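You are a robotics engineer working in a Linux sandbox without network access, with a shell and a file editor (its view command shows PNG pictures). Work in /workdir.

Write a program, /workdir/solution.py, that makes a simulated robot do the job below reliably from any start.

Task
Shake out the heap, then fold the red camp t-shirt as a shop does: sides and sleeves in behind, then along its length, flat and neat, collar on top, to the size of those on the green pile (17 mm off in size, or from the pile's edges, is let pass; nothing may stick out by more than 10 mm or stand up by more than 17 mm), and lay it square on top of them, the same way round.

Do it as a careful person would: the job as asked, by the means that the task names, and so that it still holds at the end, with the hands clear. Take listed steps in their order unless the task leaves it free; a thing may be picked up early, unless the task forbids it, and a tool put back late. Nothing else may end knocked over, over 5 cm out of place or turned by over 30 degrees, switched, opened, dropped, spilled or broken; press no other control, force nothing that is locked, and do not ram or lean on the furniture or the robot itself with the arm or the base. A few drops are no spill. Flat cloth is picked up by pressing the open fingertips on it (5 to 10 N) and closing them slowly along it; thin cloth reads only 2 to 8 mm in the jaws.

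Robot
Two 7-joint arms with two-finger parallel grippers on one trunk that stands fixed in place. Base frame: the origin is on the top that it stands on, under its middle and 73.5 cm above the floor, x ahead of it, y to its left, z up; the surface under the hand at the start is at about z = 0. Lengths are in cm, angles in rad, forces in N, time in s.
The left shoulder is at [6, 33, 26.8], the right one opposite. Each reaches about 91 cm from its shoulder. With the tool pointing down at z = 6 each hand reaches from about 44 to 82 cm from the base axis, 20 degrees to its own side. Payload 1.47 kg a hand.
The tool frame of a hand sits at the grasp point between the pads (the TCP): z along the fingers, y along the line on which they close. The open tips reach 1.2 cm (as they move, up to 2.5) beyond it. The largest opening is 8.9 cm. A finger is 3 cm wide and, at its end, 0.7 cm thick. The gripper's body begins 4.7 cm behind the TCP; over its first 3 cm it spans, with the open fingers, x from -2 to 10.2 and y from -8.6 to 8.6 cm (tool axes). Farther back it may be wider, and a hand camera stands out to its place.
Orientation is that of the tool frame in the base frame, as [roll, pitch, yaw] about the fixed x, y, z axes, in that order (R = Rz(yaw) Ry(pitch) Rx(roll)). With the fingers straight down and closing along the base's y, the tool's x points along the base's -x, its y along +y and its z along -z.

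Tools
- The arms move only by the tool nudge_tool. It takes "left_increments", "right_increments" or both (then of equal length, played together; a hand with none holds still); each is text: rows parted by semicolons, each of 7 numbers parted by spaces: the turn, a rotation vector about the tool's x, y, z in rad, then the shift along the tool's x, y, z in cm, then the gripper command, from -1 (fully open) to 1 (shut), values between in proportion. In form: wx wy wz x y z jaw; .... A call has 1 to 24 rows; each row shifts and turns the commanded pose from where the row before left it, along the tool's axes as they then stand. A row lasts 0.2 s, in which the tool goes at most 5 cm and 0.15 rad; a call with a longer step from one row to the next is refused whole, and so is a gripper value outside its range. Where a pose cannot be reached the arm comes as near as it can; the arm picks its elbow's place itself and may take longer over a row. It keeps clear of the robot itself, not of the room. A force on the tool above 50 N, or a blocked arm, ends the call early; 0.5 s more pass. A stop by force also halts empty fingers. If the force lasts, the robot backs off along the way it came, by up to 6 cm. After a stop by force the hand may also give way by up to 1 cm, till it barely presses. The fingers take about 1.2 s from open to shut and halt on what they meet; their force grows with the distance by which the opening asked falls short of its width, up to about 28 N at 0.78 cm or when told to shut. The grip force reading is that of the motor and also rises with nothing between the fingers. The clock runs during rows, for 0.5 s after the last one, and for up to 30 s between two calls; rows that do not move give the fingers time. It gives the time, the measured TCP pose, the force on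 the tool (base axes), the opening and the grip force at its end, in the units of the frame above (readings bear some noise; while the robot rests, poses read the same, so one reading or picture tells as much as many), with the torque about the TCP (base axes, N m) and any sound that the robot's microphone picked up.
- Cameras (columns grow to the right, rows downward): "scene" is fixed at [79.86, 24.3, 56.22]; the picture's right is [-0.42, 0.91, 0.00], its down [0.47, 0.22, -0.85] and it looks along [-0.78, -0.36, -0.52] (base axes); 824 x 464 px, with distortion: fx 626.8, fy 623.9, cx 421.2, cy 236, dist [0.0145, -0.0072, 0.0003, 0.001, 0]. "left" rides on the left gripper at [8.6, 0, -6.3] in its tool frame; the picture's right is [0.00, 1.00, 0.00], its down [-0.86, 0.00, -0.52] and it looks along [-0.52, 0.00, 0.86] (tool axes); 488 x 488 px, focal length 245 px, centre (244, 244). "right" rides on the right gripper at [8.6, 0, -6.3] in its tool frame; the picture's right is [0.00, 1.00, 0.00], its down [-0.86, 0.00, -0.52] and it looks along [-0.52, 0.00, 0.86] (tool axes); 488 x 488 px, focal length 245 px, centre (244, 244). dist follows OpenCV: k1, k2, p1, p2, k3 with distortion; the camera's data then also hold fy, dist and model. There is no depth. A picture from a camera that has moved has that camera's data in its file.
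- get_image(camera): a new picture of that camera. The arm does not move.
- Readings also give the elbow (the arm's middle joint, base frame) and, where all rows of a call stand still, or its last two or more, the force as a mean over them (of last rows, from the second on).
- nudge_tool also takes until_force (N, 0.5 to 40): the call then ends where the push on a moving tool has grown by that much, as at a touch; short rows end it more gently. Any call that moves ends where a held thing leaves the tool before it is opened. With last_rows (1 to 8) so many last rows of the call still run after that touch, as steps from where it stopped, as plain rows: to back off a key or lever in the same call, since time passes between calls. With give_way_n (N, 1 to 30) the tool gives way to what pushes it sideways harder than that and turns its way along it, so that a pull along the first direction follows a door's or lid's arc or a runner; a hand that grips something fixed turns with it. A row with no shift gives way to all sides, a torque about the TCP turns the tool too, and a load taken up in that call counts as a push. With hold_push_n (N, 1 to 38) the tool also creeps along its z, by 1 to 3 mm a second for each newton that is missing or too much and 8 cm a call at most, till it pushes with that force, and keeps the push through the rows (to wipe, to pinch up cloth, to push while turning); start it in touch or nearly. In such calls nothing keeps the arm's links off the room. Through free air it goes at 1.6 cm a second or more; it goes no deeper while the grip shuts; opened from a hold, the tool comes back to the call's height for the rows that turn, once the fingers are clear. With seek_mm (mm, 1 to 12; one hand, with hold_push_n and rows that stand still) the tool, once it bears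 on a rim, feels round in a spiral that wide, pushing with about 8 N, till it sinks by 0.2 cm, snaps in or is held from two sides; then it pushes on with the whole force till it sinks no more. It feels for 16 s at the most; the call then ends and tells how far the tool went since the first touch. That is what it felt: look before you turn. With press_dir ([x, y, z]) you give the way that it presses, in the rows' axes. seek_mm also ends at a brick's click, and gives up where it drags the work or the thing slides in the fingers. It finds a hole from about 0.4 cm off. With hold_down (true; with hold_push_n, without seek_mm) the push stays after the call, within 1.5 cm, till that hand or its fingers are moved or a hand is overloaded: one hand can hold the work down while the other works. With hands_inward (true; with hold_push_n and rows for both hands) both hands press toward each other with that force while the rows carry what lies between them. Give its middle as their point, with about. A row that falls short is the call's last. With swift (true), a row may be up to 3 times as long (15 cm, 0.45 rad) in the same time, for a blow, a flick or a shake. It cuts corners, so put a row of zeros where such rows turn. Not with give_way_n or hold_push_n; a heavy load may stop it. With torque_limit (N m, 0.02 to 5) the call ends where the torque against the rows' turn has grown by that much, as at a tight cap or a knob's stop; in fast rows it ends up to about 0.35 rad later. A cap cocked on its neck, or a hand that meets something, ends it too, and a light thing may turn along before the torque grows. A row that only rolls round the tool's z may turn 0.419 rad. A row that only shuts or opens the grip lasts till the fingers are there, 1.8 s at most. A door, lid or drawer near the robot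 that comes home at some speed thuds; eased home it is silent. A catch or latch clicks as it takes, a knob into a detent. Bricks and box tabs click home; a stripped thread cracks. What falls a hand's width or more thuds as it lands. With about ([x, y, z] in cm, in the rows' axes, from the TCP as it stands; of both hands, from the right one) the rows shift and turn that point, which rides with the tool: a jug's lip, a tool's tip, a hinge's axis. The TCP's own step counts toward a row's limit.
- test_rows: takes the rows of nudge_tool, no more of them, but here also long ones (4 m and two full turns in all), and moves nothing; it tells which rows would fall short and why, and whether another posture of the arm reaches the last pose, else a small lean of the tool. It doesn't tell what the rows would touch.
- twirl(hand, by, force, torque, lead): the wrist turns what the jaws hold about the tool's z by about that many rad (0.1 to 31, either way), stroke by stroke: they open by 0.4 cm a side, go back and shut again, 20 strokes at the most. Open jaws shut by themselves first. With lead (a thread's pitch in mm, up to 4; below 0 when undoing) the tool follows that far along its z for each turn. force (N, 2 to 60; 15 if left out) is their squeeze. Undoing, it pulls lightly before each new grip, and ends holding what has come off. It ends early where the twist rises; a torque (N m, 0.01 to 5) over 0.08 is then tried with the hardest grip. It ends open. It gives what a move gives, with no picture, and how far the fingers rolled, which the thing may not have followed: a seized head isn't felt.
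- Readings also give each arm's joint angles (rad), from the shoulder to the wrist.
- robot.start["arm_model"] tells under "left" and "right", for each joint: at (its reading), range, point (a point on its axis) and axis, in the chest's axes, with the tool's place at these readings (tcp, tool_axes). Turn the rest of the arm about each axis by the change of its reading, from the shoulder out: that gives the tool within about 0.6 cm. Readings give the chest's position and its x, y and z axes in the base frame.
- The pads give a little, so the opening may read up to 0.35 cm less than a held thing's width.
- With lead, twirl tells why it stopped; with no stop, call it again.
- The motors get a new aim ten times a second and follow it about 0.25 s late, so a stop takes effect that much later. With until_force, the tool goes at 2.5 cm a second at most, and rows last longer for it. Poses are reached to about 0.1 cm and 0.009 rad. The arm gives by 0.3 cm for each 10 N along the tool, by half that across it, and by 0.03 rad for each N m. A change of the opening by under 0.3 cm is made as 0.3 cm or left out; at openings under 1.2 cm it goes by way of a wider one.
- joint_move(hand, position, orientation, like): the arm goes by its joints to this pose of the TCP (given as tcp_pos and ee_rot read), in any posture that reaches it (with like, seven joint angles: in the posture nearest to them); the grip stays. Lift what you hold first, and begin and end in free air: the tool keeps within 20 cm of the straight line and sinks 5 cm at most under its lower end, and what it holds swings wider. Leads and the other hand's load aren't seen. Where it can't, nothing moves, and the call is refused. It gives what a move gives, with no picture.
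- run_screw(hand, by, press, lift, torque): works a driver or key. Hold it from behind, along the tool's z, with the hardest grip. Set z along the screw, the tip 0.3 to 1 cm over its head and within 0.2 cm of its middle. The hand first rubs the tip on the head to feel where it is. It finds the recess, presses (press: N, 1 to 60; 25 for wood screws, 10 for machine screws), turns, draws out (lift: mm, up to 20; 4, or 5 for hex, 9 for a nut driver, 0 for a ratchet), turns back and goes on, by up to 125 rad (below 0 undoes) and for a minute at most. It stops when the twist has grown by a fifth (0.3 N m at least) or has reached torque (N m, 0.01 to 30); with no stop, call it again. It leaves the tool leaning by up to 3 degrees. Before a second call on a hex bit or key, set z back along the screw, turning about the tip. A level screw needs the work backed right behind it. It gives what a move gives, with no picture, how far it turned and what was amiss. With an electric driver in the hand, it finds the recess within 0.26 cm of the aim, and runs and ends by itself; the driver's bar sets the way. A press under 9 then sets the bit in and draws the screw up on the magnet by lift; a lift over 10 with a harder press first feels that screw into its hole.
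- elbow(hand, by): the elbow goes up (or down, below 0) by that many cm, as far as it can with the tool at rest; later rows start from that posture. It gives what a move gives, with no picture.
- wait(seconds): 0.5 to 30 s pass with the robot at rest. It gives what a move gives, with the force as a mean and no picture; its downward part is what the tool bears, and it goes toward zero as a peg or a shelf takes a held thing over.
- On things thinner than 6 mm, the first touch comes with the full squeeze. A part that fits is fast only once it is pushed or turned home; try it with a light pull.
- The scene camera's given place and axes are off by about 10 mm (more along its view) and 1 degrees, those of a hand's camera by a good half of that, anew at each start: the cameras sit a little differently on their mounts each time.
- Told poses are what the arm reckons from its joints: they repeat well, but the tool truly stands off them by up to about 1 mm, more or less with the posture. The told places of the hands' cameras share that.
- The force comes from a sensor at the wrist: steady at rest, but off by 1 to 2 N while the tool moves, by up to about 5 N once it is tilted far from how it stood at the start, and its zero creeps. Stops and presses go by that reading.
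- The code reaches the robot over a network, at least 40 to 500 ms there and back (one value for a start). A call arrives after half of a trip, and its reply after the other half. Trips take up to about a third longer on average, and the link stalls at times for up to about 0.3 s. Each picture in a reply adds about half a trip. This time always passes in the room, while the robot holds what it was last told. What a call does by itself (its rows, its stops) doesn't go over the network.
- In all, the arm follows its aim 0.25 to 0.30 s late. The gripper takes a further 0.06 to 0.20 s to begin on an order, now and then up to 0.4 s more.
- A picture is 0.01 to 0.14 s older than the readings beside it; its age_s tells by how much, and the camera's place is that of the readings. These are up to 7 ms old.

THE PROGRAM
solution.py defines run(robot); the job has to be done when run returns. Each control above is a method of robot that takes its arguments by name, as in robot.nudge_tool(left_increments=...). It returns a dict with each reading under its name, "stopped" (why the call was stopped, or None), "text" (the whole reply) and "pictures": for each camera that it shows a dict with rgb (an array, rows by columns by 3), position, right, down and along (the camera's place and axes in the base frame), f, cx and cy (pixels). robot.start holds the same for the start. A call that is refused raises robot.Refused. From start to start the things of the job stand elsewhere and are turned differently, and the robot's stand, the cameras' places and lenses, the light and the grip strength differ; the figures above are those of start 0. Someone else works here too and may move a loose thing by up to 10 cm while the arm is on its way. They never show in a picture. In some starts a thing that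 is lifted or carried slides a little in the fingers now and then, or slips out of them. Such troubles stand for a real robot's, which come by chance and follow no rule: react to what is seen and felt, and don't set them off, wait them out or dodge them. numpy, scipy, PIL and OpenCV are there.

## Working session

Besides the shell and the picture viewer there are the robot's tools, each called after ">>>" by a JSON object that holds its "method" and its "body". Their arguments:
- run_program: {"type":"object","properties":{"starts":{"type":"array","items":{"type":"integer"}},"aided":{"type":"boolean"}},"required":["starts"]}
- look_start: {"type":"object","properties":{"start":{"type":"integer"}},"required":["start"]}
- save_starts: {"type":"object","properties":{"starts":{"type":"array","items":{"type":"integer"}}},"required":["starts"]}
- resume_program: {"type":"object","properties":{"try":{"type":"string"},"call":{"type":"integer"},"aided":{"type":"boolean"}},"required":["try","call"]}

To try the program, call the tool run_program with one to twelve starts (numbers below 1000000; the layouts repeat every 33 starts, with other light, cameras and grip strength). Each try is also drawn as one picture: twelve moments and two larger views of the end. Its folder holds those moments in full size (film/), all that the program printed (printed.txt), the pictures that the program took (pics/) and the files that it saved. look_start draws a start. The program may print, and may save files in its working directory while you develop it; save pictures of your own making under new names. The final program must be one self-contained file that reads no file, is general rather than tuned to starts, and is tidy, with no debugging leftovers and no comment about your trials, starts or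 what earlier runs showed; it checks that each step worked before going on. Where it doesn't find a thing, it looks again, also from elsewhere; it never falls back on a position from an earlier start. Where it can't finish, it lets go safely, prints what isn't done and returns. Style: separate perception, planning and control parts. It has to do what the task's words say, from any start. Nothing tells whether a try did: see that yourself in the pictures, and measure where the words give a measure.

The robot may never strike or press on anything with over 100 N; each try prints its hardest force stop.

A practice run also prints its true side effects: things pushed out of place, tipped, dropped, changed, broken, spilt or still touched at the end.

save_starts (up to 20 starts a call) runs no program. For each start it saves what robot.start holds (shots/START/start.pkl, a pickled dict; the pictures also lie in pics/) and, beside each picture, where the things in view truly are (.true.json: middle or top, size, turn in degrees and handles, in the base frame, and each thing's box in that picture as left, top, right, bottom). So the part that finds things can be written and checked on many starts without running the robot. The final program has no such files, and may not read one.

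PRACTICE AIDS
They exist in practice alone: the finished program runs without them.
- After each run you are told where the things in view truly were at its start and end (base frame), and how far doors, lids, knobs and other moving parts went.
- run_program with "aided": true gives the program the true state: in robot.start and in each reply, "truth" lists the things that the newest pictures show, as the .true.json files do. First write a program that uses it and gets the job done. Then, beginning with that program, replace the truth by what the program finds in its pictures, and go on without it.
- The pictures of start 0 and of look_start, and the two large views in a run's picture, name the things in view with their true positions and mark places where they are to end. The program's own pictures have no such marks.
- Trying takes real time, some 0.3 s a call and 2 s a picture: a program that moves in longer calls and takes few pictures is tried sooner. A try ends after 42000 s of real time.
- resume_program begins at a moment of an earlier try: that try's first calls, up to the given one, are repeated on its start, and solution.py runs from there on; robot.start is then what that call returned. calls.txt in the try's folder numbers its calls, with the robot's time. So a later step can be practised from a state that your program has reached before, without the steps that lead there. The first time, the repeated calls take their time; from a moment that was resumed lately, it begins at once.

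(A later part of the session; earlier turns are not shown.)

```bash
cd /workdir; cat src/d0_pose.py src/d1_sites.py
```

```text
# ---------------------------------------------------------------- planning: hand poses

FINGER = 2.5  # the nearly shut fingertips reach this far beyond the TCP
CLEAR_HEIGHT = 16.0  # free hands travel at least this high
NO_LEAN = np.zeros(2)


def leaning(lean):
    return Rotation.from_rotvec([lean[1], -lean[0], 0]).as_matrix()


@dataclass
class Pose:
    """A hand's fingertips, its turn about the vertical, the way its fingers lean, and its opening.

    The camera stands out opposite to the yaw's direction, and the fingers close across it.
    """
    tip: np.ndarray
    yaw: float
    lean: np.ndarray
    gap: float

    @property
    def xy(self):
        return self.tip[:2]

    def axes(self):
        return leaning(self.lean) @ Rotation.from_rotvec([0, 0, self.yaw]).as_matrix() @ np.diag([-1.0, 1.0, -1.0])

    def tcp(self):
        return self.tip - FINGER * self.axes()[:, 2]

    def blend(self, to, share):
        return Pose(*(a + (b - a) * share for a, b in zip(vars(self).values(), vars(to).values())))

    def rows_to(self, to, step, turn):
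        swing = abs(to.yaw - self.yaw) + np.linalg.norm(to.lean - self.lean)
        way = np.linalg.norm(to.tip - self.tip) + FINGER * np.linalg.norm(to.lean - self.lean)
        return math.ceil(max(way / step, swing / turn) - 1e-6)

    def footprint(self):
        return Box(self.xy, direction(self.yaw), self.gap + 1.4, 3.0).corners()

    def shifted(self, xy=(0.0, 0.0), z=0.0, **changes):
        return replace(self, tip=self.tip + [*xy, z], **changes)


def easy_yaw(hand, xy):
    """The yaw in the middle of the wrist's range; the camera then faces away from the shoulder."""
    return heading(np.asarray(xy[:2]) - SHOULDER[hand]) + SIDE[hand] * math.pi


def wrist_turn(hand, pose):
    return SIDE[hand] * (pose.yaw - easy_yaw(hand, pose.xy))


def posture(hand, pose):
    """Joint angles near which the arm holds a pose with its elbow up."""
    return [-SIDE[hand] * heading(pose.xy - SHOULDER[hand]), -0.3, 0.0, 2.1, 0.0, 1.3, float(wrist_turn(hand, pose))]


def camera_yaw(hand, xy, camera):
    """The yaw with which the camera stands out the given way."""
    return near_angle(heading(-camera), easy_yaw(hand, xy), 2 * math.pi)


def reach_lean(hand, tip, wanted):
    """The lean nearest to the wanted one that keeps the wrist within the arm's reach."""
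    away = np.asarray(tip[:2]) - SHOULDER[hand]
    out, radius = unit(away), np.linalg.norm(away)
    for extra in sorted(range(-70, 76), key=abs):
        lean = wanted + out * rad(extra)
        tilt, bend = np.linalg.norm(lean), lean @ out
        wrist = radius * out - unit(lean) * 27.2 * math.sin(tilt) - out * 7.6 * math.cos(bend)
        height = tip[2] + 27.2 * math.cos(tilt) - 7.6 * math.sin(bend) - 26.8
        nearest = 12.5 + 4.0 * np.clip(bend / rad(8), 0, 1)
        if wrist @ out > 6.0 and nearest < math.hypot(np.linalg.norm(wrist), height) < 62.5:
            return lean
    return out * rad(60 if radius > 40 else -30)


def pose_at(hand, xy, z, yaw, gap=0.0, lean=NO_LEAN):
    tip = np.array([xy[0], xy[1], z], float)
    return Pose(tip, yaw, reach_lean(hand, tip, lean), gap)


def moved(hand, pose, xy=(0.0, 0.0), z=0.0, gap=None):
    """A shifted pose that stays within reach."""
    return pose_at(hand, pose.xy + xy, pose.tip[2] + z, pose.yaw, pose.gap if gap is None else gap, pose.lean)


def view_pose(eye, yaw):
    """The pose in which a hand's camera is at eye and looks down with the fingers out of the way."""
    pose = Pose(np.zeros(3), yaw, -direction(yaw) * rad(13.5), 4.0)
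    return replace(pose, tip=np.asarray(eye, float) - pose.axes() @ [8.6, 0.0, -6.3 - FINGER])


def parked(hand):
    xy = np.array([27.0, SIDE[hand] * 47.0])
    return pose_at(hand, xy, 28, easy_yaw(hand, xy), 4.0)


LOOKOUTS = [(36, -28), (36, 28), (56, 0), (24, 0), (36, -52), (36, 52)]
SURVEY = [{hand: view_pose((x, SIDE[hand] * y, z), SIDE[hand] * rad(yaw)) for hand in HANDS}
          for x, y, z, yaw in [(30, 30, 56, 100), (42, 20, 58, 180), (35, 38, 60, 180), (41, 22, 46, 260)]]


# ---------------------------------------------------------------- planning: where to work


class Room:
    """The free part of the table, as maps of the distance to its edges and to what stands on it."""

    def __init__(self, table, pile):
        self.table, self.pile = table, pile
        self.to_edge = clearance(table)
        self.to_pile = -clearance(replace(pile, width=21.0, length=26.0).mask())
        self.to_shoulder = {hand: distance_map(SHOULDER[hand]) for hand in HANDS}
        self.to_robot = np.minimum(np.minimum(*self.to_shoulder.values()) - 6.0, distance_map([0, 0]) - 4.5)

    def admits(self, legs):
        """Whether the hands stay off the robot's post, and the fingers off the pile's sides."""
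        return all(np.linalg.norm(pose.xy) > 11 and (pose.tip[2] > PILE_TOP or sample(self.to_pile, pose.footprint()).min() > 0.3)
                   for leg in legs for pose in leg.values())

    def can_pinch(self, points, hand, margin):
        return ((sample(self.to_edge, points) > 0) & (sample(self.to_pile, points) > 1.5 + margin)
                & (sample(self.to_robot, points) > 7 + margin) & (sample(self.to_shoulder[hand], points) < 80 - margin))

    def first_grips(self, cloth, site, hand):
        """The leftmost tips that a hand can pinch, then the cloth's middle; each with the height under it."""
        for margin in (0.0, 3.0, 7.0):
            corner = cloth.corner(lambda points: 0.5 * site.local(points)[:, 0] - 100 * ~self.can_pinch(points, hand, margin))
            if self.can_pinch(corner[0][None], hand, margin)[0]:
                yield corner, 0.0
        middle = GRID.reshape(-1, 2)[np.argmax(np.minimum(clearance(cloth.mask), self.to_edge))]
        yield (middle, np.zeros(2)), PILE_TOP * float(sample(self.to_pile, middle[None])[0] < 3)

    def reach_needs(self, hand, points, weight=1.0):
        radius = self.to_shoulder[hand]
        return [(self.to_robot, 8.5, 2 * weight, points), (radius, 20.0, 0.1 * weight, points),
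                (-radius, -80.0, weight, points), (-radius, -71.0, 0.1 * weight, points)]

    def airing_site(self):
        """Where the shirt is trailed and draped while it is opened out; its centre lies between the hands."""
        drape = np.vstack([dense(mirrored([[26, -1], [18, 31]]), 4.0), [[0, 15]]])
        needs = [(self.to_edge, 2.0, 0.5, [[25, 0], [-25, 0], [17, 33], [-17, 33]]), (self.to_edge, 2.0, 0.2, [[24, 15], [-26, 15]]),
                 (self.to_edge, 7.0, 0.02, drape), (self.to_pile, 1.0, 0.5, drape), (self.to_pile, 6.0, 0.02, drape),
                 (self.to_pile, 3.0, 0.3, [[24, 15], [17, 32]]), (self.to_robot, 2.0, 1.0, drape)]
        for hand in HANDS:
            needs += self.reach_needs(hand, [[SIDE[hand] * 23, -1], [SIDE[hand] * 14, 32]])
        return best_site(needs + self.reach_needs(RIGHT, [[24, 0], [24, 15]], 0.5))

    def folding_site(self):
        """Where the shirt is laid flat and folded; its centre is where the hands hold the hem."""
        shirt = OUTLINE[::3] - [0, 2]
        body, top = np.vstack([shirt[shirt[:, 1] < 31], [[0, 14], [0, 26]]]), shirt[shirt[:, 1] >= 31]
        tips, shoulders, corners = mirrored([[26, 29]]), mirrored([[9, 39.5]]), mirrored([[HALF_WIDTH, 1], [HALF_WIDTH, 5]])
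        needs = [(self.to_edge, 1.0, 3.0, tips), (self.to_edge, 4.0, 0.1, tips), (self.to_edge, 2.0, 0.04, top),
                 (self.to_pile, 1.5, 2.0, np.vstack([body, tips])), (self.to_pile, 5.0, 0.1, np.vstack([body, tips])),
                 (self.to_pile, 4.5, 3.0, corners), (self.to_pile, 2.0, 1.5, shoulders), (self.to_pile, 1.0, 1.0, top),
                 (self.to_robot, 3.0, 2.0, body), (self.to_robot, 14.0, 0.02, body)]
        for hand in HANDS:
            grips = np.array([[14, -1], [0, 5], [-15, 3], [23, 29], [-6, 29], [7, 38]]) * [SIDE[hand], 1]
            needs += self.reach_needs(hand, grips) + [(self.to_shoulder[hand], 21.0, 0.3, [[SIDE[hand] * 15, 3]])]
        return best_site(needs)


def best_site(needs):
    """The frame that best meets the needs: (map, least value, weight, points in the frame)."""
    centres = np.stack(np.meshgrid(np.arange(8.0, 36), np.arange(-40.0, 25), indexing="ij"), -1).reshape(-1, 2)
    best = (math.inf, None)
    for turn in rad(4) * np.arange(-12, 13):
        axes = np.array([perp(direction(turn)), direction(turn)])
        cost = 10 * turn ** 2 + 0.003 * np.abs(centres - [21, -4]).sum(1)
        for field, least, weight, points in needs:
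            cell = to_cell(centres[:, None] + np.asarray(points) @ axes).round().astype(int)
            value = field[cell[..., 1].clip(0, MAP_SHAPE[0] - 1), cell[..., 0].clip(0, MAP_SHAPE[1] - 1)]
            cost += weight * np.maximum(least - value, 0).max(1) ** 2
        if cost.min() < best[0]:
            best = (cost.min(), Frame(centres[np.argmin(cost)], axes[1]))
    return best[1]
```

```bash
cd /workdir; cat src/d2_moves.py
```

```text
# ---------------------------------------------------------------- planning: grips and paths

CORNER_HANG, HEM_HANG = 32.0, 40.0  # how far the shirt hangs down from two far corners, and from its hem
PACKET_HANG, SCOOP = 16.0, rad(22)  # the packet is gripped this far from its fold, with the fingers leaning in
UNHOOK = [(0.7, 0.3), (1.5, 0.8), (4.5, 0.8), (5.0, 5.0)]  # how the fingers come out from under the packet


@dataclass
class Pinch:
    """Where the open fingers press on the cloth, and how far the hand travels while they shut."""
    xy: np.ndarray
    travel: np.ndarray
    yaw: float
    gap: float
    lean: np.ndarray
    hover: float
    floor: float = 0.0

    def above(self, hand, z):
        return pose_at(hand, self.xy, self.floor + z, self.yaw, self.gap, self.lean)

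    def shut(self, hand):
        return self.above(hand, 0.3).shifted(self.travel[:2], gap=0.0)


def edge_pinch(edge, inward, yaw, inset, hover=0.6, scoop=0.0):
    """The inner finger holds the cloth down while the outer one sweeps its edge up against it."""
    gap = inset + 1.5
    travel = np.array([*inward * (gap / 2 - 0.15), -0.3 * gap * math.sin(scoop)])
    return Pinch(edge + inward * (inset - gap / 2), travel, yaw, gap, inward * scoop, hover)


def corner_pinch(hand, corner, yaw, depth, floor=0.0):
    """Both fingers gather the cloth behind a corner; a leaning hand closes where they stand level."""
    tip, inward = corner
    xy = tip + inward * (2.0 + depth)
    if np.linalg.norm(reach_lean(hand, [*xy, floor], NO_LEAN)) > rad(4):
        yaw = near_angle(easy_yaw(hand, xy), yaw, math.pi)
    return Pinch(xy, np.zeros(3), yaw, 4.0, NO_LEAN, 1.2, floor)


@dataclass
class Move:
    """Pinches, and the legs that follow from the poses in which the hands then are."""
    pinches: dict
    path: Callable

    def overhead(self):
        return {hand: pinch.above(hand, CLEAR_HEIGHT) for hand, pinch in self.pinches.items()}

    def hover(self, z=0.0):
        return {hand: pinch.above(hand, pinch.hover + z) for hand, pinch in self.pinches.items()}

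    def preview(self):
        held = {hand: pinch.shut(hand) for hand, pinch in self.pinches.items()}
        return [self.hover(), held] + self.path(held)

    def suits_wrists(self):
        return all(abs(wrist_turn(hand, pose)) < 3.0 for leg in self.preview() for hand, pose in leg.items())


def arc(held, ends, rise, steps=10):
    """Legs over half an ellipse from the held poses to the end poses, as a fold needs them."""
    def pose(hand, share):
        start, end = held[hand], ends[hand]
        plain = start.blend(end, share)
        xy = start.xy + (end.xy - start.xy) * (1 - math.cos(math.pi * share)) / 2
        z = plain.tip[2] + rise * np.linalg.norm(end.xy - start.xy) / 2 * math.sin(math.pi * share)
        return pose_at(hand, xy, z, plain.yaw, 0.0, plain.lean)

    return [{hand: pose(hand, (i + 1) / steps) for hand in held} for i in range(steps)]


def line_yaws(places, site):
    """Yaws that close across the line between two places and keep the wrists in range on to the site."""
    line = heading(places[LEFT] - places[RIGHT])
    turn = near_angle(heading(perp(site.ahead)) - line, 0.0, 2 * math.pi)
    return {hand: near_angle(line, (easy_yaw(hand, xy) + easy_yaw(hand, site.at(SIDE[hand] * 16, 6)) - turn) / 2, math.pi)
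            for hand, xy in places.items()}


def line_poses(site, held, width, along, z):
    """Both hands on a line across the site, turned along with the cloth that they hold."""
    across = heading(perp(site.ahead))
    turn = near_angle(across - heading(held[LEFT].xy - held[RIGHT].xy), 0.0, 2 * math.pi)
    poses = {}
    for hand in HANDS:
        yaw, easy = near_angle(across, held[hand].yaw + turn, math.pi), easy_yaw(hand, site.at(SIDE[hand] * 18, 12))
        poses[hand] = pose_at(hand, site.at(SIDE[hand] * width / 2, along), z,
                              yaw if abs(yaw - easy) < 2.3 else near_angle(yaw, easy, math.pi))
    return poses


def hoist(site, hang):
    """The path that lifts what two hands hold until it hangs free over the site."""
    def path(held):
        width = np.linalg.norm(held[LEFT].xy - held[RIGHT].xy)
        return [{hand: moved(hand, pose, z=7) for hand, pose in held.items()},
                line_poses(site, held, width, 22, hang + 9)]

    return path


def parted(held, width):
    """The two hands at least this far apart."""
    span = held[LEFT].xy - held[RIGHT].xy
    spare = max(width - np.linalg.norm(span), 0.0) / 2
    return {hand: moved(hand, pose, SIDE[hand] * spare * unit(span)) for hand, pose in held.items()}


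def lay_legs(site, held, width, hang):
    """Legs that lay the hanging cloth down toward the robot and draw it a little, to smooth it."""
    return [line_poses(site, held, width - less, along, z)
            for less, along, z in [(0.8, hang + 4, hang + 3), (0.8, hang, hang - 2), (0.8, 4, 3), (1.8, 0, 0.8)]]


def sweep_off(way):
    """How opening fingers leave an edge that they have laid down: how far out and how far up."""
    return [(-0.6, 0.0), (way, 0.0), (way + 1, 3.0)]


def retreats(hand, pose, way, steps, room):
    """Ways for an opening hand to leave the cloth by the given steps; the last one goes straight up."""
    *sweeps, upward = ([{hand: moved(hand, pose, share * out * way, up, gap=2.0)} for out, up in steps]
                       for share in (1.0, 0.6, 0.3, 0.0))
    return [*filter(room.admits, sweeps), upward]


def corner_lifts(corners, site, hang, depth):
    """Ways to take two corners and hang the shirt from them."""
    corners = dict(zip(HANDS, sorted(corners, key=lambda corner: -site.local(corner[0])[0])))
    yaws = line_yaws({hand: tip for hand, (tip, _) in corners.items()}, site)
    for turn in (0.0, 0.8, -0.8):
        yield Move({hand: corner_pinch(hand, corners[hand], yaws[hand] + turn * SIDE[hand], depth) for hand in HANDS},
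                   hoist(site, hang))


def hem_lifts(cloth, hem, site, depth):
    """Ways to take the hem beside its corners and hang the shirt from it."""
    edges = {}
    for hand in HANDS:
        out = perp(hem.ahead) * SIDE[hand] * np.sign(hem.ahead @ site.ahead)
        edges[hand] = cloth.edge(cloth.edge(hem.at(0, 2), out) - 1.8 * out, -hem.ahead)
    yaws = line_yaws(edges, site)
    for flipped in ((), (RIGHT,), (LEFT,)):
        turned = {hand: yaw - (hand in flipped) * math.copysign(math.pi, yaw - easy_yaw(hand, edges[hand]))
                  for hand, yaw in yaws.items()}
        yield Move({hand: edge_pinch(edges[hand], hem.ahead, turned[hand], 3.0 + depth) for hand in HANDS},
                   hoist(site, HEM_HANG))


def bundle_lifts(cloth, site, room, depth):
    """Ways for one hand, the right one if it can, to take a tip and to lift the shirt clear over the site."""
    for hand in (RIGHT, LEFT):
        for (corner, floor), turn in product(room.first_grips(cloth, site, hand), (0.0, 0.8, -0.8)):
            easy = (easy_yaw(hand, corner[0]) + easy_yaw(hand, site.at(0, 14))) / 2

            def path(held, hand=hand, easy=easy):
                yaw = near_angle(heading(perp(site.ahead)), (held[hand].yaw + 2 * easy) / 3, math.pi)
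                return [{hand: moved(hand, held[hand], z=14)}, {hand: pose_at(hand, site.at(8, 15), 56, yaw)}]

            yaw = near_angle(heading(corner[1]) + turn, easy, math.pi)
            yield Move({hand: corner_pinch(hand, corner, yaw, depth, floor)}, path)


def trail_legs(site, yaw):
    return [{RIGHT: pose_at(RIGHT, site.at(across, 16), z, yaw)} for across, z in [(30, 52), (-20, 5), (-28, 2)]]


def put_down_legs(hand, pose, site):
    """Legs that bring whatever one hand still holds back onto the table."""
    yaw = easy_yaw(hand, site.at(0, 15))
    return [{hand: moved(hand, pose, z=max(0.0, 30 - pose.tip[2]))}] + [
        {hand: pose_at(hand, site.at(SIDE[hand] * across, 15), z, yaw)} for across, z in [(-8, 54), (14, 3)]]


def tip_lifts(corner, holding, site, depth):
    """Ways for the left hand to take the far tip of what the right one holds, and to hang the shirt from both."""
    yaw = line_yaws({LEFT: corner[0], RIGHT: holding.xy}, site)[LEFT]
    for turn in (0.0, 0.8, -0.8):
        yield Move({LEFT: corner_pinch(LEFT, corner, yaw + turn, depth)},
                   lambda held: hoist(site, CORNER_HANG)({**held, RIGHT: holding}))


def cuff_place(cloth, frame, side, start, room):
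    """The first place on a sleeve's edge, from start toward the hem, that lies on the table and clear of the pile."""
    out = frame.outward(side)
    places = np.array([cloth.edge(start - down * frame.ahead, out, 0.8) for down in np.arange(0, 7, 1.5)])
    spare = np.minimum(sample(room.to_edge, places) - 0.5, sample(room.to_pile, places + 2.2 * out) - 1.8)
    return places[np.argmax(np.minimum(spare, 0))]


def sleeve_pulls(cloth, spread, room, depth):
    """Ways to draw both sleeves out to where they belong."""
    frame, edges, goals = spread.frame(), {}, {}
    for hand in HANDS:
        start = sleeve_tip(cloth, spread, hand) - 1.5 * frame.ahead
        edges[hand] = cuff_place(cloth, frame, hand, start, room)
        down = (start - edges[hand]) @ frame.ahead
        goals[hand] = spread.at(SIDE[hand] * (22.6 - 0.75 * down), max(30.6 - down, frame.local(edges[hand])[1] - 2.0))

    def path(held):
        return [{hand: moved(hand, pose, z=1.5) for hand, pose in held.items()},
                {hand: pose_at(hand, goals[hand], 1.0, pose.yaw) for hand, pose in held.items()}]

    for camera in (frame.ahead, -frame.ahead):
        yield Move({hand: edge_pinch(edge, -frame.outward(hand), camera_yaw(hand, edge, camera),
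                                     np.clip(abs(frame.local(edge)[0]) - HALF_WIDTH, 1.7, 2.2) + depth)
                    for hand, edge in edges.items()}, path)


def side_folds(cloth, spread, side, half_width, room, depth):
    """Ways to fold one side and its sleeve over the back, the best one first."""
    frame = spread.frame()
    out, line = frame.outward(side), frame.at(SIDE[side] * half_width, 0)
    off_post = np.clip(16.0 - np.linalg.norm(spread.hem), 3.0, 7.0)
    hem = cloth.edge(spread.at(SIDE[side] * HALF_WIDTH, off_post), out)
    sleeve = cuff_place(cloth, frame, side, spread.at(SIDE[side] * SLEEVE_TIP[0], SLEEVE_TIP[1] - 0.7), room)
    for tilt, at_sleeve in product((1.0, 0.5, 0.0), (side, other(side))):
        # edge, inset, and at the end: height, slack and lean
        parts = {other(at_sleeve): (hem, 1.8, 1.6, 0.9, rad(30) * tilt), at_sleeve: (sleeve, 2.2, 1.9, 0.5, rad(15) * tilt)}

        def path(held, parts=parts):
            ends = {hand: Pose(np.array([*(held[hand].xy + out * (2 * (line - held[hand].xy) @ out + slack)), z]),
                               held[hand].yaw, out * lean, 0.0)
                    for hand, (_, _, z, slack, lean) in parts.items()}
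            return arc(held, ends, 0.7)

        yield Move({hand: edge_pinch(edge, -out, camera_yaw(hand, edge, frame.ahead), inset + depth)
                    for hand, (edge, inset, *_) in parts.items()}, path)


def end_pinches(cloth, strip, end, inset):
    """Ways to pinch the two corners of the strip's collar end (1) or hem end (-1)."""
    way = end * strip.ahead
    for cameras in ((LEFT, RIGHT), (RIGHT, RIGHT), (LEFT, LEFT)):
        pinches = {}
        for hand, camera in zip(HANDS, cameras):
            out = strip.outward(hand)
            edge = cloth.edge(cloth.edge(strip.at(0, end * (strip.length / 2 - 5)), out) - 1.8 * out, way, 0.5)
            pinches[hand] = edge_pinch(edge, -way, camera_yaw(hand, edge, strip.outward(camera)), inset, hover=1.2)
        yield pinches


def strip_draws(cloth, strip, way, depth):
    """Ways to draw the strip in by its hem, so that its shoulders come onto the table."""
    hem = strip.at(0, -strip.length / 2)
    for pinches, aside in product(end_pinches(cloth, strip, -1, 2.6 + depth), (0.0, 0.5, 1.0)):
        shift = -way * strip.ahead - [0, np.clip(hem[1], -way, way) * aside]
        yield Move(pinches, lambda held, shift=shift: [{hand: moved(hand, pose, shift, 0.5) for hand, pose in held.items()}])


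def draws_ahead(strip, room):
    """How far to draw the strip ahead so that its packet lies on the table and clear of the shoulders, best first."""
    hem = strip.at(0, -strip.length / 2)

    def cramp(draw):
        sides = np.array([hem + draw * strip.ahead + 9.5 * strip.outward(hand) for hand in HANDS])
        near = 30.0 - min(np.linalg.norm(side - SHOULDER[hand]) for hand, side in zip(HANDS, sides))
        over = 1.0 - sample(room.to_edge, sides + 18 * strip.ahead).min()
        return max(near, 0) + 3 * max(over, 0) + 3 * max(22 - sides[:, 0].mean(), 0) + 0.2 * draw

    return sorted([0, *range(3, 26, 2)], key=cramp)[:6]


def length_folds(cloth, strip, room, depth):
    """Ways to fold the collar end over the hem so that the packet is as long as the pile."""
    ahead, overshoot = strip.ahead, 2 * room.pile.length - strip.length + 3.6
    for pinches, draw, tilt in product(end_pinches(cloth, strip, 1, 3.0 + depth), draws_ahead(strip, room), (20, 10)):
        def path(held, draw=draw, tilt=tilt):
            held = {hand: moved(hand, pose, ahead * draw, 1.0 if draw else 0.0) for hand, pose in held.items()}
            ends = {}
            for hand, pose in held.items():
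                across, along = strip.local(pose.xy - ahead * draw)
                end = strip.at(across, draw - along - overshoot)
                ends[hand] = Pose(np.array([*end, 1.6]), pose.yaw, ahead * rad(tilt), 0.0)
            return [held] + arc(held, ends, 0.85, 14)

        yield Move(pinches, path)


def carry_poses(frame, packet, held, along, z, pitch, roll):
    """The hands as they gripped the packet, were it at frame and shifted along it; their wrists stay apart."""
    turn = near_angle(heading(frame.ahead) - heading(packet.ahead), 0.0, 2 * math.pi)
    lean, poses = frame.ahead * pitch + perp(frame.ahead) * roll, {}
    for hand in (LEFT, RIGHT):
        wanted = lean - frame.outward(hand) * SCOOP
        xy = frame.at(*(packet.local(held[hand].xy) + [0, along]))
        poses[hand] = pose_at(hand, xy, z, held[hand].yaw + turn, 0.0, wanted)
        lean = lean + poses[hand].lean - wanted
    return poses


def packet_lifts(cloth, packet, depth):
    """Ways to scoop up the packet by its sides, near the collar, and to let it hang."""
    def path(held):
        return [carry_poses(packet, packet, held, along, z, 0, 0) for along, z in
                [(5, 8), (PACKET_HANG - 3, PACKET_HANG - 1), (PACKET_HANG - 3, PACKET_HANG + 10)]]

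    for pitch in (0, -8, 8):
        pinches = {}
        for hand in HANDS:
            out = packet.outward(hand)
            edge = cloth.edge(packet.at(0, packet.length / 2 - PACKET_HANG), out)
            pinch = edge_pinch(edge, -out, camera_yaw(hand, edge, packet.ahead), 3.1 + depth, 1.5, SCOOP)
            pinches[hand] = replace(pinch, lean=pinch.lean + packet.ahead * rad(pitch))
        yield Move(pinches, path)


def stackings(packet, held, pile):
    """Paths that lay the hanging packet on the pile, from its fold on; held is where it was gripped."""
    for pitch in (0, -15, 15, -30):
        for roll in (0, -15, 15):
            yield [carry_poses(pile, packet, held, along, PILE_TOP + z, rad(pitch), rad(roll)) for along, z in
                   [(PACKET_HANG - 0.5, PACKET_HANG + 4), (PACKET_HANG - 0.5, PACKET_HANG + 1), (1.3, 5.4), (-0.7, 1.3)]]


def pat_places(pile):
    """Where the stacked shirt is patted flat, from the chest outward."""
    return [pile.at(across * way, along) for along, way in [(-2.0, 1), (-7.3, -1), (3.5, 1), (9.0, -1)]
            for across in (-6.3, 0.0, 6.3)]


def pat_poses(hand, pile, places):
    """A hand's poses level with the pile's top; a leaning hand is turned so that its fingertips stand level."""
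    easy = easy_yaw(hand, pile.centre)
    upright = all(not reach_lean(hand, [*xy, PILE_TOP], NO_LEAN).any() for xy in places)
    yaw = near_angle(heading(pile.ahead), easy, math.pi)
    return [pose_at(hand, xy, PILE_TOP, yaw if upright else easy_yaw(hand, xy), 3.0) for xy in places]
```

```bash
cd /workdir; cat src/e_control.py; cat dev/wrap.py dev/spy.py dev/cap.py
```

```text
# ---------------------------------------------------------------- control

WIDEST = 8.9


class Arms:
    """Moves the hands through poses and notices stops and poses that were not reached."""

    def __init__(self, robot):
        self.robot, self.reply = robot, robot.start
        self.asked = {hand: self.gap(hand) if self.gap(hand) > 1.5 else 0.0 for hand in HANDS}

    def time(self):
        return self.reply["t"]

    def gap(self, hand):
        return self.reply[hand + "_finger_gap"]

    def force(self, hand):
        return np.array(self.reply[hand + "_wrist_force"], float)

    def pose(self, hand):
        """The measured pose, with the opening that was last asked for."""
        axes = Rotation.from_euler("xyz", self.reply[hand + "_ee_rot"]).as_matrix()
        tip = np.array(self.reply[hand + "_tcp_pos"], float) + FINGER * axes[:, 2]
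        lean = unit(axes[:2, 2]) * math.acos(min(1.0, -axes[2, 2]))
        wound = easy_yaw(hand, tip) + SIDE[hand] * self.reply[hand + "_joint angles"][6]
        yaw = near_angle(heading(-(leaning(lean).T @ axes)[:2, 0]), wound, 2 * math.pi)
        return Pose(tip, yaw, lean, self.asked[hand])

    def poses(self, hands):
        return {hand: self.pose(hand) for hand in hands}

    def track(self, legs, step, turn):
        """Each hand's poses, row by row. A leg maps hands to poses and may name its least "rows"."""
        track = {hand: [self.pose(hand)] for hand in HANDS if any(hand in leg for leg in legs)}
        for leg in legs:
            spans = {hand: (poses[-1], leg.get(hand, poses[-1])) for hand, poses in track.items()}
            rows = max([leg.get("rows", 1)] + [a.rows_to(b, step, turn) for a, b in spans.values()])
            for hand, (a, b) in spans.items():
                track[hand] += [a.blend(b, (i + 1) / rows) for i in range(rows)]
        return track

    @staticmethod
    def increments(track, first, last):
        def row(a, b):
            axes = a.axes()
            numbers = [*Rotation.from_matrix(axes.T @ b.axes()).as_rotvec(), *(axes.T @ (b.tcp() - a.tcp())),
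                       np.clip(1 - 2 * b.gap / WIDEST, -1, 1)]
            return " ".join(f"{number:.5f}" for number in numbers)

        return {hand + "_increments": ";".join(map(row, poses[first:last], poses[first + 1:last + 1]))
                for hand, poses in track.items()}

    def can_reach(self, legs):
        track = self.track([{hand: leg[hand] for hand in HANDS if hand in leg} for leg in legs], 200.0, 1.6)
        reply = self.robot.test_rows(**self.increments(track, 0, 24))
        return not any("fall short" in key for key in reply)

    def move(self, legs, step=4.6, turn=0.14, slack=1.5, **options):
        """Runs the legs; returns False where until_force ended them."""
        track = self.track(legs, step, turn)
        count = len(next(iter(track.values()))) - 1
        share = math.ceil(count / math.ceil(count / 24))
        for first in range(0, count, share):
            last = min(first + share, count)
            try:
                self.reply = self.robot.nudge_tool(**self.increments(track, first, last), **options)
            except self.robot.Refused as refusal:
                raise Setback(str(refusal)) from refusal
            self.asked.update({hand: poses[last].gap for hand, poses in track.items()})
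            if self.reply["stopped"]:
                if "until_force" in options and "left the tool" not in self.reply["stopped"]:
                    return False
                raise Setback(self.reply["stopped"])
            for hand, poses in track.items():
                if np.linalg.norm(self.pose(hand).tip - poses[last].tip) > slack:
                    raise Setback(f"the {hand} hand did not reach its place")
        return True

    def swing(self, hand, pose):
        """Takes a hand to a pose by the joints, elbow up, unless the arm finds no way."""
        try:
            self.reply = self.robot.joint_move(hand=hand, position=pose.tcp().tolist(), like=posture(hand, pose),
                                               orientation=Rotation.from_matrix(pose.axes()).as_euler("xyz").tolist())
        except self.robot.Refused:
            return
        if self.reply["stopped"]:
            raise Setback(self.reply["stopped"])

    def raise_elbows(self):
        for hand in HANDS:
            if abs(self.reply[hand + "_joint angles"][2]) > 0.8:
                with suppress(self.robot.Refused):
                    self.reply = self.robot.elbow(hand=hand, by=25)

    def picture(self, hand):
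        return self.robot.get_image(camera=hand)["pictures"][hand]


class Hands(Arms):
    """The gestures with cloth: pinching, carrying, shaking, stretching and letting go."""

    def shut(self):
        return [hand for hand in HANDS if self.asked[hand] == 0]

    def empty(self):
        return [hand for hand in self.shut() if self.gap(hand) < 0.12]

    def travel(self, leg):
        """Takes the free hands up and on to the given poses, or else aside; tells whether they got there."""
        self.raise_elbows()
        free = self.poses(hand for hand in HANDS if hand not in self.shut())
        low = {hand: moved(hand, pose, z=CLEAR_HEIGHT - pose.tip[2])
               for hand, pose in free.items() if pose.tip[2] < CLEAR_HEIGHT - 2}
        if low:
            with suppress(Setback):
                self.move([low], slack=math.inf)
        goals = {hand: leg.get(hand) or parked(hand) for hand in sorted(free, key=lambda hand: (hand in leg, -free[hand].tip[2]))}

        def away():
            return {hand: pose for hand, pose in goals.items() if self.pose(hand).rows_to(pose, 1.5, 0.1) > 1}

        for _ in range(2):
            for hand, pose in away().items():
                self.swing(hand, pose)
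        if away() and self.can_reach([away()]):
            self.move([away()], slack=math.inf)
            self.raise_elbows()
        return not any(hand in leg for hand in away())

    def first_reachable(self, paths):
        for legs in paths:
            if self.can_reach(legs):
                return legs
        raise Setback("the arms do not reach")

    def take(self, moves):
        """Pinches the cloth for the first move that is within reach, and gives that move's path."""
        for move in moves:
            if move.suits_wrists() and self.travel(move.overhead()) and self.can_reach(move.preview()):
                break
        else:
            raise Setback("the arms do not reach")
        self.move([move.hover(3.5), {"rows": 3, **move.hover()}])
        if any(self.force(hand)[2] > 6 for hand in move.pinches):
            raise Setback("a finger has met something hard")
        now = self.poses(move.pinches)
        shut = {hand: replace(pose, tip=pose.tip + move.pinches[hand].travel, gap=0.0) for hand, pose in now.items()}
        self.move([{"rows": 5, **now}, {"rows": 6, **shut}, {"rows": 1}], hold_push_n=7, slack=math.inf)
        held = self.poses(move.pinches)
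        if self.empty() or any(self.gap(hand) > 1.6 for hand in held):
            self.open(held)
            raise Miss("the fingers did not get hold of the cloth")
        return move.path(held)

    def carry(self, legs, **options):
        finished = self.move(legs, **{"slack": 4.0, **options})
        if self.empty():
            raise Setback("the shirt slipped out of the fingers")
        return finished

    def shake(self, stroke):
        up = self.poses(self.shut())
        down = {hand: moved(hand, pose, z=-stroke) for hand, pose in up.items()}
        self.carry([down, {"rows": 1}, up, {"rows": 1}] * 2, step=14.0, turn=0.4, swift=True)

    def width(self):
        return float(np.linalg.norm(self.pose(LEFT).xy - self.pose(RIGHT).xy))

    def stretch(self, goals, force):
        """Parts the hands toward their goals, but only until the cloth between them is just taut."""
        across, slack_forces = unit(self.pose(LEFT).xy - self.pose(RIGHT).xy), self.force(RIGHT) - self.force(LEFT)
        for _ in range(5):
            pull = (self.force(RIGHT) - self.force(LEFT) - slack_forces)[:2] @ across / 2
            if pull > 0.8 or self.carry([goals], step=0.4, until_force=force):
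                return

    def open(self, hands):
        """Opens the fingers where they are and lifts them off."""
        now = self.poses(hands)
        self.move([{"rows": 3, **{hand: pose.shifted(z=0.2, gap=3.0) for hand, pose in now.items()}},
                   {hand: moved(hand, pose, z=3.0, gap=3.0) for hand, pose in now.items()}], step=1.6, slack=math.inf)

    def pat(self, hand, pose):
        """Presses the fingertips lightly on a place; tells whether it was within reach."""
        above, near = ({hand: moved(hand, pose, z=z)} for z in (5.0, 2.4))
        if self.pose(hand).tip[2] > CLEAR_HEIGHT - 2:
            self.travel({hand: moved(hand, pose, z=CLEAR_HEIGHT - pose.tip[2])})
        if not self.can_reach([above, {hand: pose}]):
            return False
        self.move([above, near], step=3.0)
        self.move([{hand: pose.shifted(z=-0.3)}], step=0.5, until_force=9)
        self.move([above], step=3.0)
        return True

    def release(self, options):
        """Opens the fingers a little and takes them off the cloth, each hand by the first of its ways that it reaches."""
        ways = [next(filter(self.can_reach, each[:-1]), each[-1]) for each in options]
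        first, *rest = ({hand: pose for part in parts for hand, pose in part.items()} for parts in zip(*ways))
        self.move([{"rows": 3, **first}, *rest], step=1.6, slack=math.inf)
_run, _Job = run, Job
class Cap(Exception): pass
class Job(_Job):
    def real(s): return _tm.time()-s.hands.robot.t0
    def survey(s):
        super().survey(); r=s.hands.robot
        r.notes.update(mounts=s.mounts,table=np.packbits(s.table))
    def note(s):
        s.hands.robot.notes.update(pile=vars(s.room.pile),airing=vars(s.airing),folding=s.folding and vars(s.folding))
    def lay_flat(s):
        s.note(); super().lay_flat()
    def open_out(s):
        s.note()
        if s.real()>NEW_CAP: raise Cap
        super().open_out()
    def shirt(s,*a,**k):
        if s.real()>CAP: raise Cap
        return super().shirt(*a,**k)
    def demand(s,what,error,limit):
        print(f"{what}: {error:.1f} cm off")
        if STRICT: return super().demand(what,error,limit)
    def flat_shirt(s,*a):
        c,share=super().flat_shirt(*a)
        if s.spread and _sys._getframe(1).f_code.co_name=="smooth_out": print(f"laid out: {share:.2f} sleeves {sleeve_cover(c,s.spread,s.table):.2f}, length {np.linalg.norm(s.spread.axes[1]):.3f}")
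        return c,share
    def scan(s,xy,height,turn,base):
        for k in (0,-1,1):
            hand=LEFT if xy[1]>14 else RIGHT
            s.hands.travel({hand:view_pose((*(xy+k*base*perp(direction(turn))),height),SIDE[hand]*math.pi+turn)}); s.hands.picture(hand)
    def stack(s,depth):
        super().stack(depth); s.note()
    def inspect(s):
        super().inspect(); P=s.room.pile
        if SCAN: s.scan(P.centre,38,heading(P.ahead),9)
def run(robot):
    global print
    robot=Spy(robot); print=lambda *a: robot.log("##",*a)
    try: _run(robot)
    except Cap: print("CAP")
    except Exception:
        import traceback; print("CRASH",traceback.format_exc())
    finally: _pk.dump(robot.rec,open("rec.pkl","wb"))
import pickle as _pk, time as _tm, sys as _sys
class Spy:
    "development wrapper: logs calls and truth to files"
    def __init__(s,robot):
        s.r=robot; s.start=robot.start; s.Refused=robot.Refused; s.n=0; s.t0=_tm.time(); s.f=open("log.txt","w"); s.rec=[]; s.truth=None; s.pile=None; s.notes={}
        s.take(robot.start); s.rec.append(dict(n=0,kind="start",truth=robot.start.get("truth"),notes=s.notes))
    def take(s,rep):
        for t in rep.get("truth") or []:
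            if "red" in t["name"]: s.truth=t
            if "green" in t["name"] and t["centre"][2]>3: s.pile=t
    def log(s,*a): s.f.write(" ".join(map(str,a))+"\n"); s.f.flush()
    def tag(s):
        f=_sys._getframe(2); names=[]
        while f and f.f_code.co_name!="run":
            if f.f_code.co_name not in("move","picture","<listcomp>","<dictcomp>","<genexpr>"): names.append(f.f_code.co_name)
            f=f.f_back
        return "/".join(names[:2][::-1])
    def __getattr__(s,name):
        fn=getattr(s.r,name)
        def call(**kw):
            try: rep=fn(**kw)
            except s.Refused as e:
                s.log(f"[-] REFUSED {name} {s.tag()}",kw.get("hand"),[round(x) for x in kw.get("position",[])],str(e)[:100]); raise
            s.n+=1; s.take(rep); tag=s.tag()
            if name=="get_image":
                s.log(f"[{s.n}] look {kw['camera']} {tag}",s.truth and [s.truth[k] for k in("own_corners","neck","lies_open","top_z")])
                s.rec.append(dict(n=s.n,kind="look",tag=tag,cam=kw["camera"],truth=rep.get("truth")))
                _pk.dump(s.rec,open("rec.pkl","wb"))
            elif name=="test_rows":
                s.log(f"[{s.n}] test {tag}",*[k[0]+" "+v[v.find("("):][:110] for k,v in rep.items() if "fall short" in k])
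            elif "t" in rep:
                s.log(f"[{s.n}] {tag} t={rep['t']} real={_tm.time()-s.t0:.0f}",*[f"| {h[0]} {[round(x,1) for x in rep[h+'_tcp_pos']]} F{rep[h+'_wrist_force']} g{rep[h+'_finger_gap']} e{rep[h+'_elbow'][2]:.0f} j{rep[h+'_joint angles'][2]:.1f},{rep[h+'_joint angles'][6]:.1f}".replace(", ",",") for h in ("left","right")],
                      "STOP "+str(rep["stopped"])[:150] if rep["stopped"] else "",*[l[:220] for l in rep["text"].split("\n") if "short" in l or "sound" in l or "slid" in l])
            return rep
        return call
NEW_CAP,CAP,STRICT,SCAN=7000,46000,True,True
```

```bash
cd /workdir; ls; ls dev; cat dev/ev.sh; cat dev/lg.sh; dev/ev.sh 036 | cut -c1-170 | head -150
```

```text
__pycache__
dev
mk.sh
old
pics
runs
shots
solution.py
src
start0
base.py
cap.py
cost.py
db.py
e1.py
e2.py
e3.py
e4.py
e5.py
ed.py
ev.sh
f1.py
f2.py
feas.py
fit.py
fl.py
g1.py
geo.py
gl.py
gr.py
h0.py
h1.py
hm.py
hw.py
j1.py
lay.py
layouts.pkl
lg.sh
lib.py
m.png
m2.png
mkl.py
mkres.py
mock.py
mont.py
perc.py
r1.py
reg.py
res.py
s1.py
s2.py
sh.py
show.py
side.py
sites.py
spy.py
survey.pkl
sv.py
t1.py
t2.py
tab.py
tf.py
tp.py
tq.py
vis.py
wrap.py
#!/bin/bash
# ev.sh RUN : events of every try with call number and robot time
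for d in /workdir/runs/$1*; do s=${d##*start}; echo "== $s (L$((s%33)))"; awk '/^\[[0-9]/{n=substr($1,2)+0; if(match($0,/t=[0-9]+/)) t=substr($0,RSTART+2,RLENGTH-2)} /^##/{m=substr($0,4); sub(/ cm off/,"",m); sub(/; the commanded.*/,"",m); if(m~/^Starting again/){sub(/Starting again: /,"",m); printf "!! #%d t%d %s\n",n,t,substr(m,1,110)} else printf "%s; ",substr(m,1,120)} END{print ""}' $d/log.txt; done
#!/bin/bash
# lg.sh RUN FROM TO : compact log
awk -v a=$2 -v b=$3 '/^\[[0-9]/{n=substr($1,2)+0} n>=a&&n<=b' /workdir/runs/${1/_/_start}/log.txt | sed -E 's/ real=[0-9]+//; s/it found no way.*//; s/\(1 is at the shoulder\)//g; s/the commanded pose.*//; s/\| l \[2[67]\.[0-9],4[67]\.[0-9],30\.[0-9]\][^|]*//; s/\| r \[2[67]\.[0-9],-4[67]\.[0-9],30\.[0-9]\][^|S]*//' | cut -c1-${W:-260}
== 37 (L4)
!! #67 t153 the shirt would come to lie on its back
laid out: 1.00 sleeves 0.52, length 1.043; laid out: 1.00 sleeves 0.58, length 1.007; laid out: 1.00 sleeves 0.73, length 1.019; the first side: 4.2; !! #189 t418 the fir
laid out: 1.00 sleeves 0.54, length 1.037; laid out: 0.99 sleeves 0.64, length 1.016; laid out: 1.00 sleeves 0.87, length 1.022; the first side: 5.3; !! #320 t717 the fir
CAP; 
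== 41 (L8)
!! #60 t144 the shirt would come to lie on its back
laid out: 1.00 sleeves 0.68, length 1.028; laid out: 1.00 sleeves 0.97, length 0.987; the first side: 0.5; the width: 0.2; the width: 0.2; an edge: 0.3; the size: 0.2; an
!! #303 t604 the shirt would come to lie on its back
CAP; 
== 43 (L10)
!! #64 t170 the shirt has not come open
!! #127 t344 the hem does not lie free
!! #156 t428 the shirt would come to lie on its back
laid out: 1.00 sleeves 0.96, length 1.041; the first side: 0.8; the width: 0.3; the width: 0.2; an edge: 0.5; the size: 1.4; an edge: 0.4; the size: 1.6; !! #323 t774 the
CAP; 
== 45 (L12)
laid out: 0.95 sleeves 0.96, length 1.009; !! #108 t233 stopped in row 6 (left hand): the force on the tool passed its limit at 76 N (the readings are from after the 
!! #154 t336 the shirt has not come open
laid out: 1.00 sleeves 0.53, length 1.044; laid out: 1.00 sleeves 0.51, length 0.996; laid out: 1.00 sleeves 0.62, length 1.026; !! #277 t589 stopped in row 5 (right hand
!! #326 t705 the shirt has not come open
CAP; 
== 50 (L17)
laid out: 1.00 sleeves 0.47, length 1.031; laid out: 1.00 sleeves 0.64, length 0.984; laid out: 0.99 sleeves 0.66, length 0.990; the first side: 3.6; !! #145 t284 the fir
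!! #186 t387 the shirt has not come open
laid out: 1.00 sleeves 0.13, length 1.031; laid out: 0.98 sleeves 0.21, length 0.973; laid out: 0.98 sleeves 0.23, length 0.961; !! #301 t628 the shirt does not lie flat
CAP; 
== 51 (L18)
!! #65 t155 the shirt has not come open
!! #110 t268 the shirt has not come open
!! #157 t377 the shirt has not come open
!! #203 t491 the shirt would come to lie on its back
CAP; 
== 54 (L21)
laid out: 1.00 sleeves 0.44, length 1.015; laid out: 1.00 sleeves 0.56, length 1.017; laid out: 1.00 sleeves 0.66, length 1.010; the first side: 1.0; the width: 0.2; !! #
laid out: 1.00 sleeves 0.55, length 1.054; laid out: 1.00 sleeves 0.66, length 1.026; laid out: 1.00 sleeves 0.87, length 1.024; the first side: 2.1; !! #266 t536 the fir
laid out: 1.00 sleeves 0.45, length 1.024; laid out: 1.00 sleeves 0.45, length 0.985; laid out: 1.00 sleeves 0.51, length 0.991; !! #377 t778 a sleeve does not lie flat
CAP; 
== 55 (L22)
!! #63 t150 the shirt has not come open
!! #106 t252 the shirt would come to lie on its back
!! #147 t361 the shirt would come to lie on its back
!! #210 t520 the hem does not lie free
laid out: 1.00 sleeves 0.37, length 1.035; laid out: 1.00 sleeves 0.89, length 0.996; the first side: 0.9; the width: 0.1; the width: 0.2; an edge: 0.2; the size: 0.7; an
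== 58 (L25)
!! #59 t145 the shirt would come to lie on its back
laid out: 1.00 sleeves 0.55, length 1.016; laid out: 1.00 sleeves 0.61, length 1.026; laid out: 1.00 sleeves 0.65, length 1.028; the first side: 4.9; !! #175 t392 the fir
!! #227 t522 the arms do not reach
!! #259 t605 the shirt has not come open
CAP; 
== 63 (L30)
!! #63 t144 the shirt would come to lie on its back
!! #111 t261 the shirt would come to lie on its back
laid out: 1.00 sleeves 0.84, length 1.034; laid out: 1.00 sleeves 1.00, length 1.019; the first side: 0.4; !! #217 t478 stopped in row 7 (right hand): the arm was blocked
laid out: 1.00 sleeves 0.59, length 1.039; laid out: 1.00 sleeves 0.84, length 1.009; laid out: 1.00 sleeves 0.91, length 0.994; the first side: 1.2; the width: 0.4; the 
== 64 (L31)
!! #81 t176 the shirt lies on its back
laid out: 0.95 sleeves 0.51, length 1.037; laid out: 0.95 sleeves 0.57, length 0.988; !! #169 t359 a finger has met something hard
laid out: 1.00 sleeves 0.50, length 1.043; laid out: 1.00 sleeves 0.56, length 1.014; laid out: 1.00 sleeves 0.61, length 1.011; the first side: 6.2; !! #298 t624 the fir
CAP; 
== 65 (L32)
!! #63 t146 the shirt would come to lie on its back
laid out: 1.00 sleeves 0.42, length 1.033; laid out: 0.99 sleeves 0.94, length 1.028; the first side: 4.7; !! #161 t341 the first side is 4.7
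!! #205 t442 the shirt has not come open
!! #272 t591 the hem does not lie free
CAP; 
```

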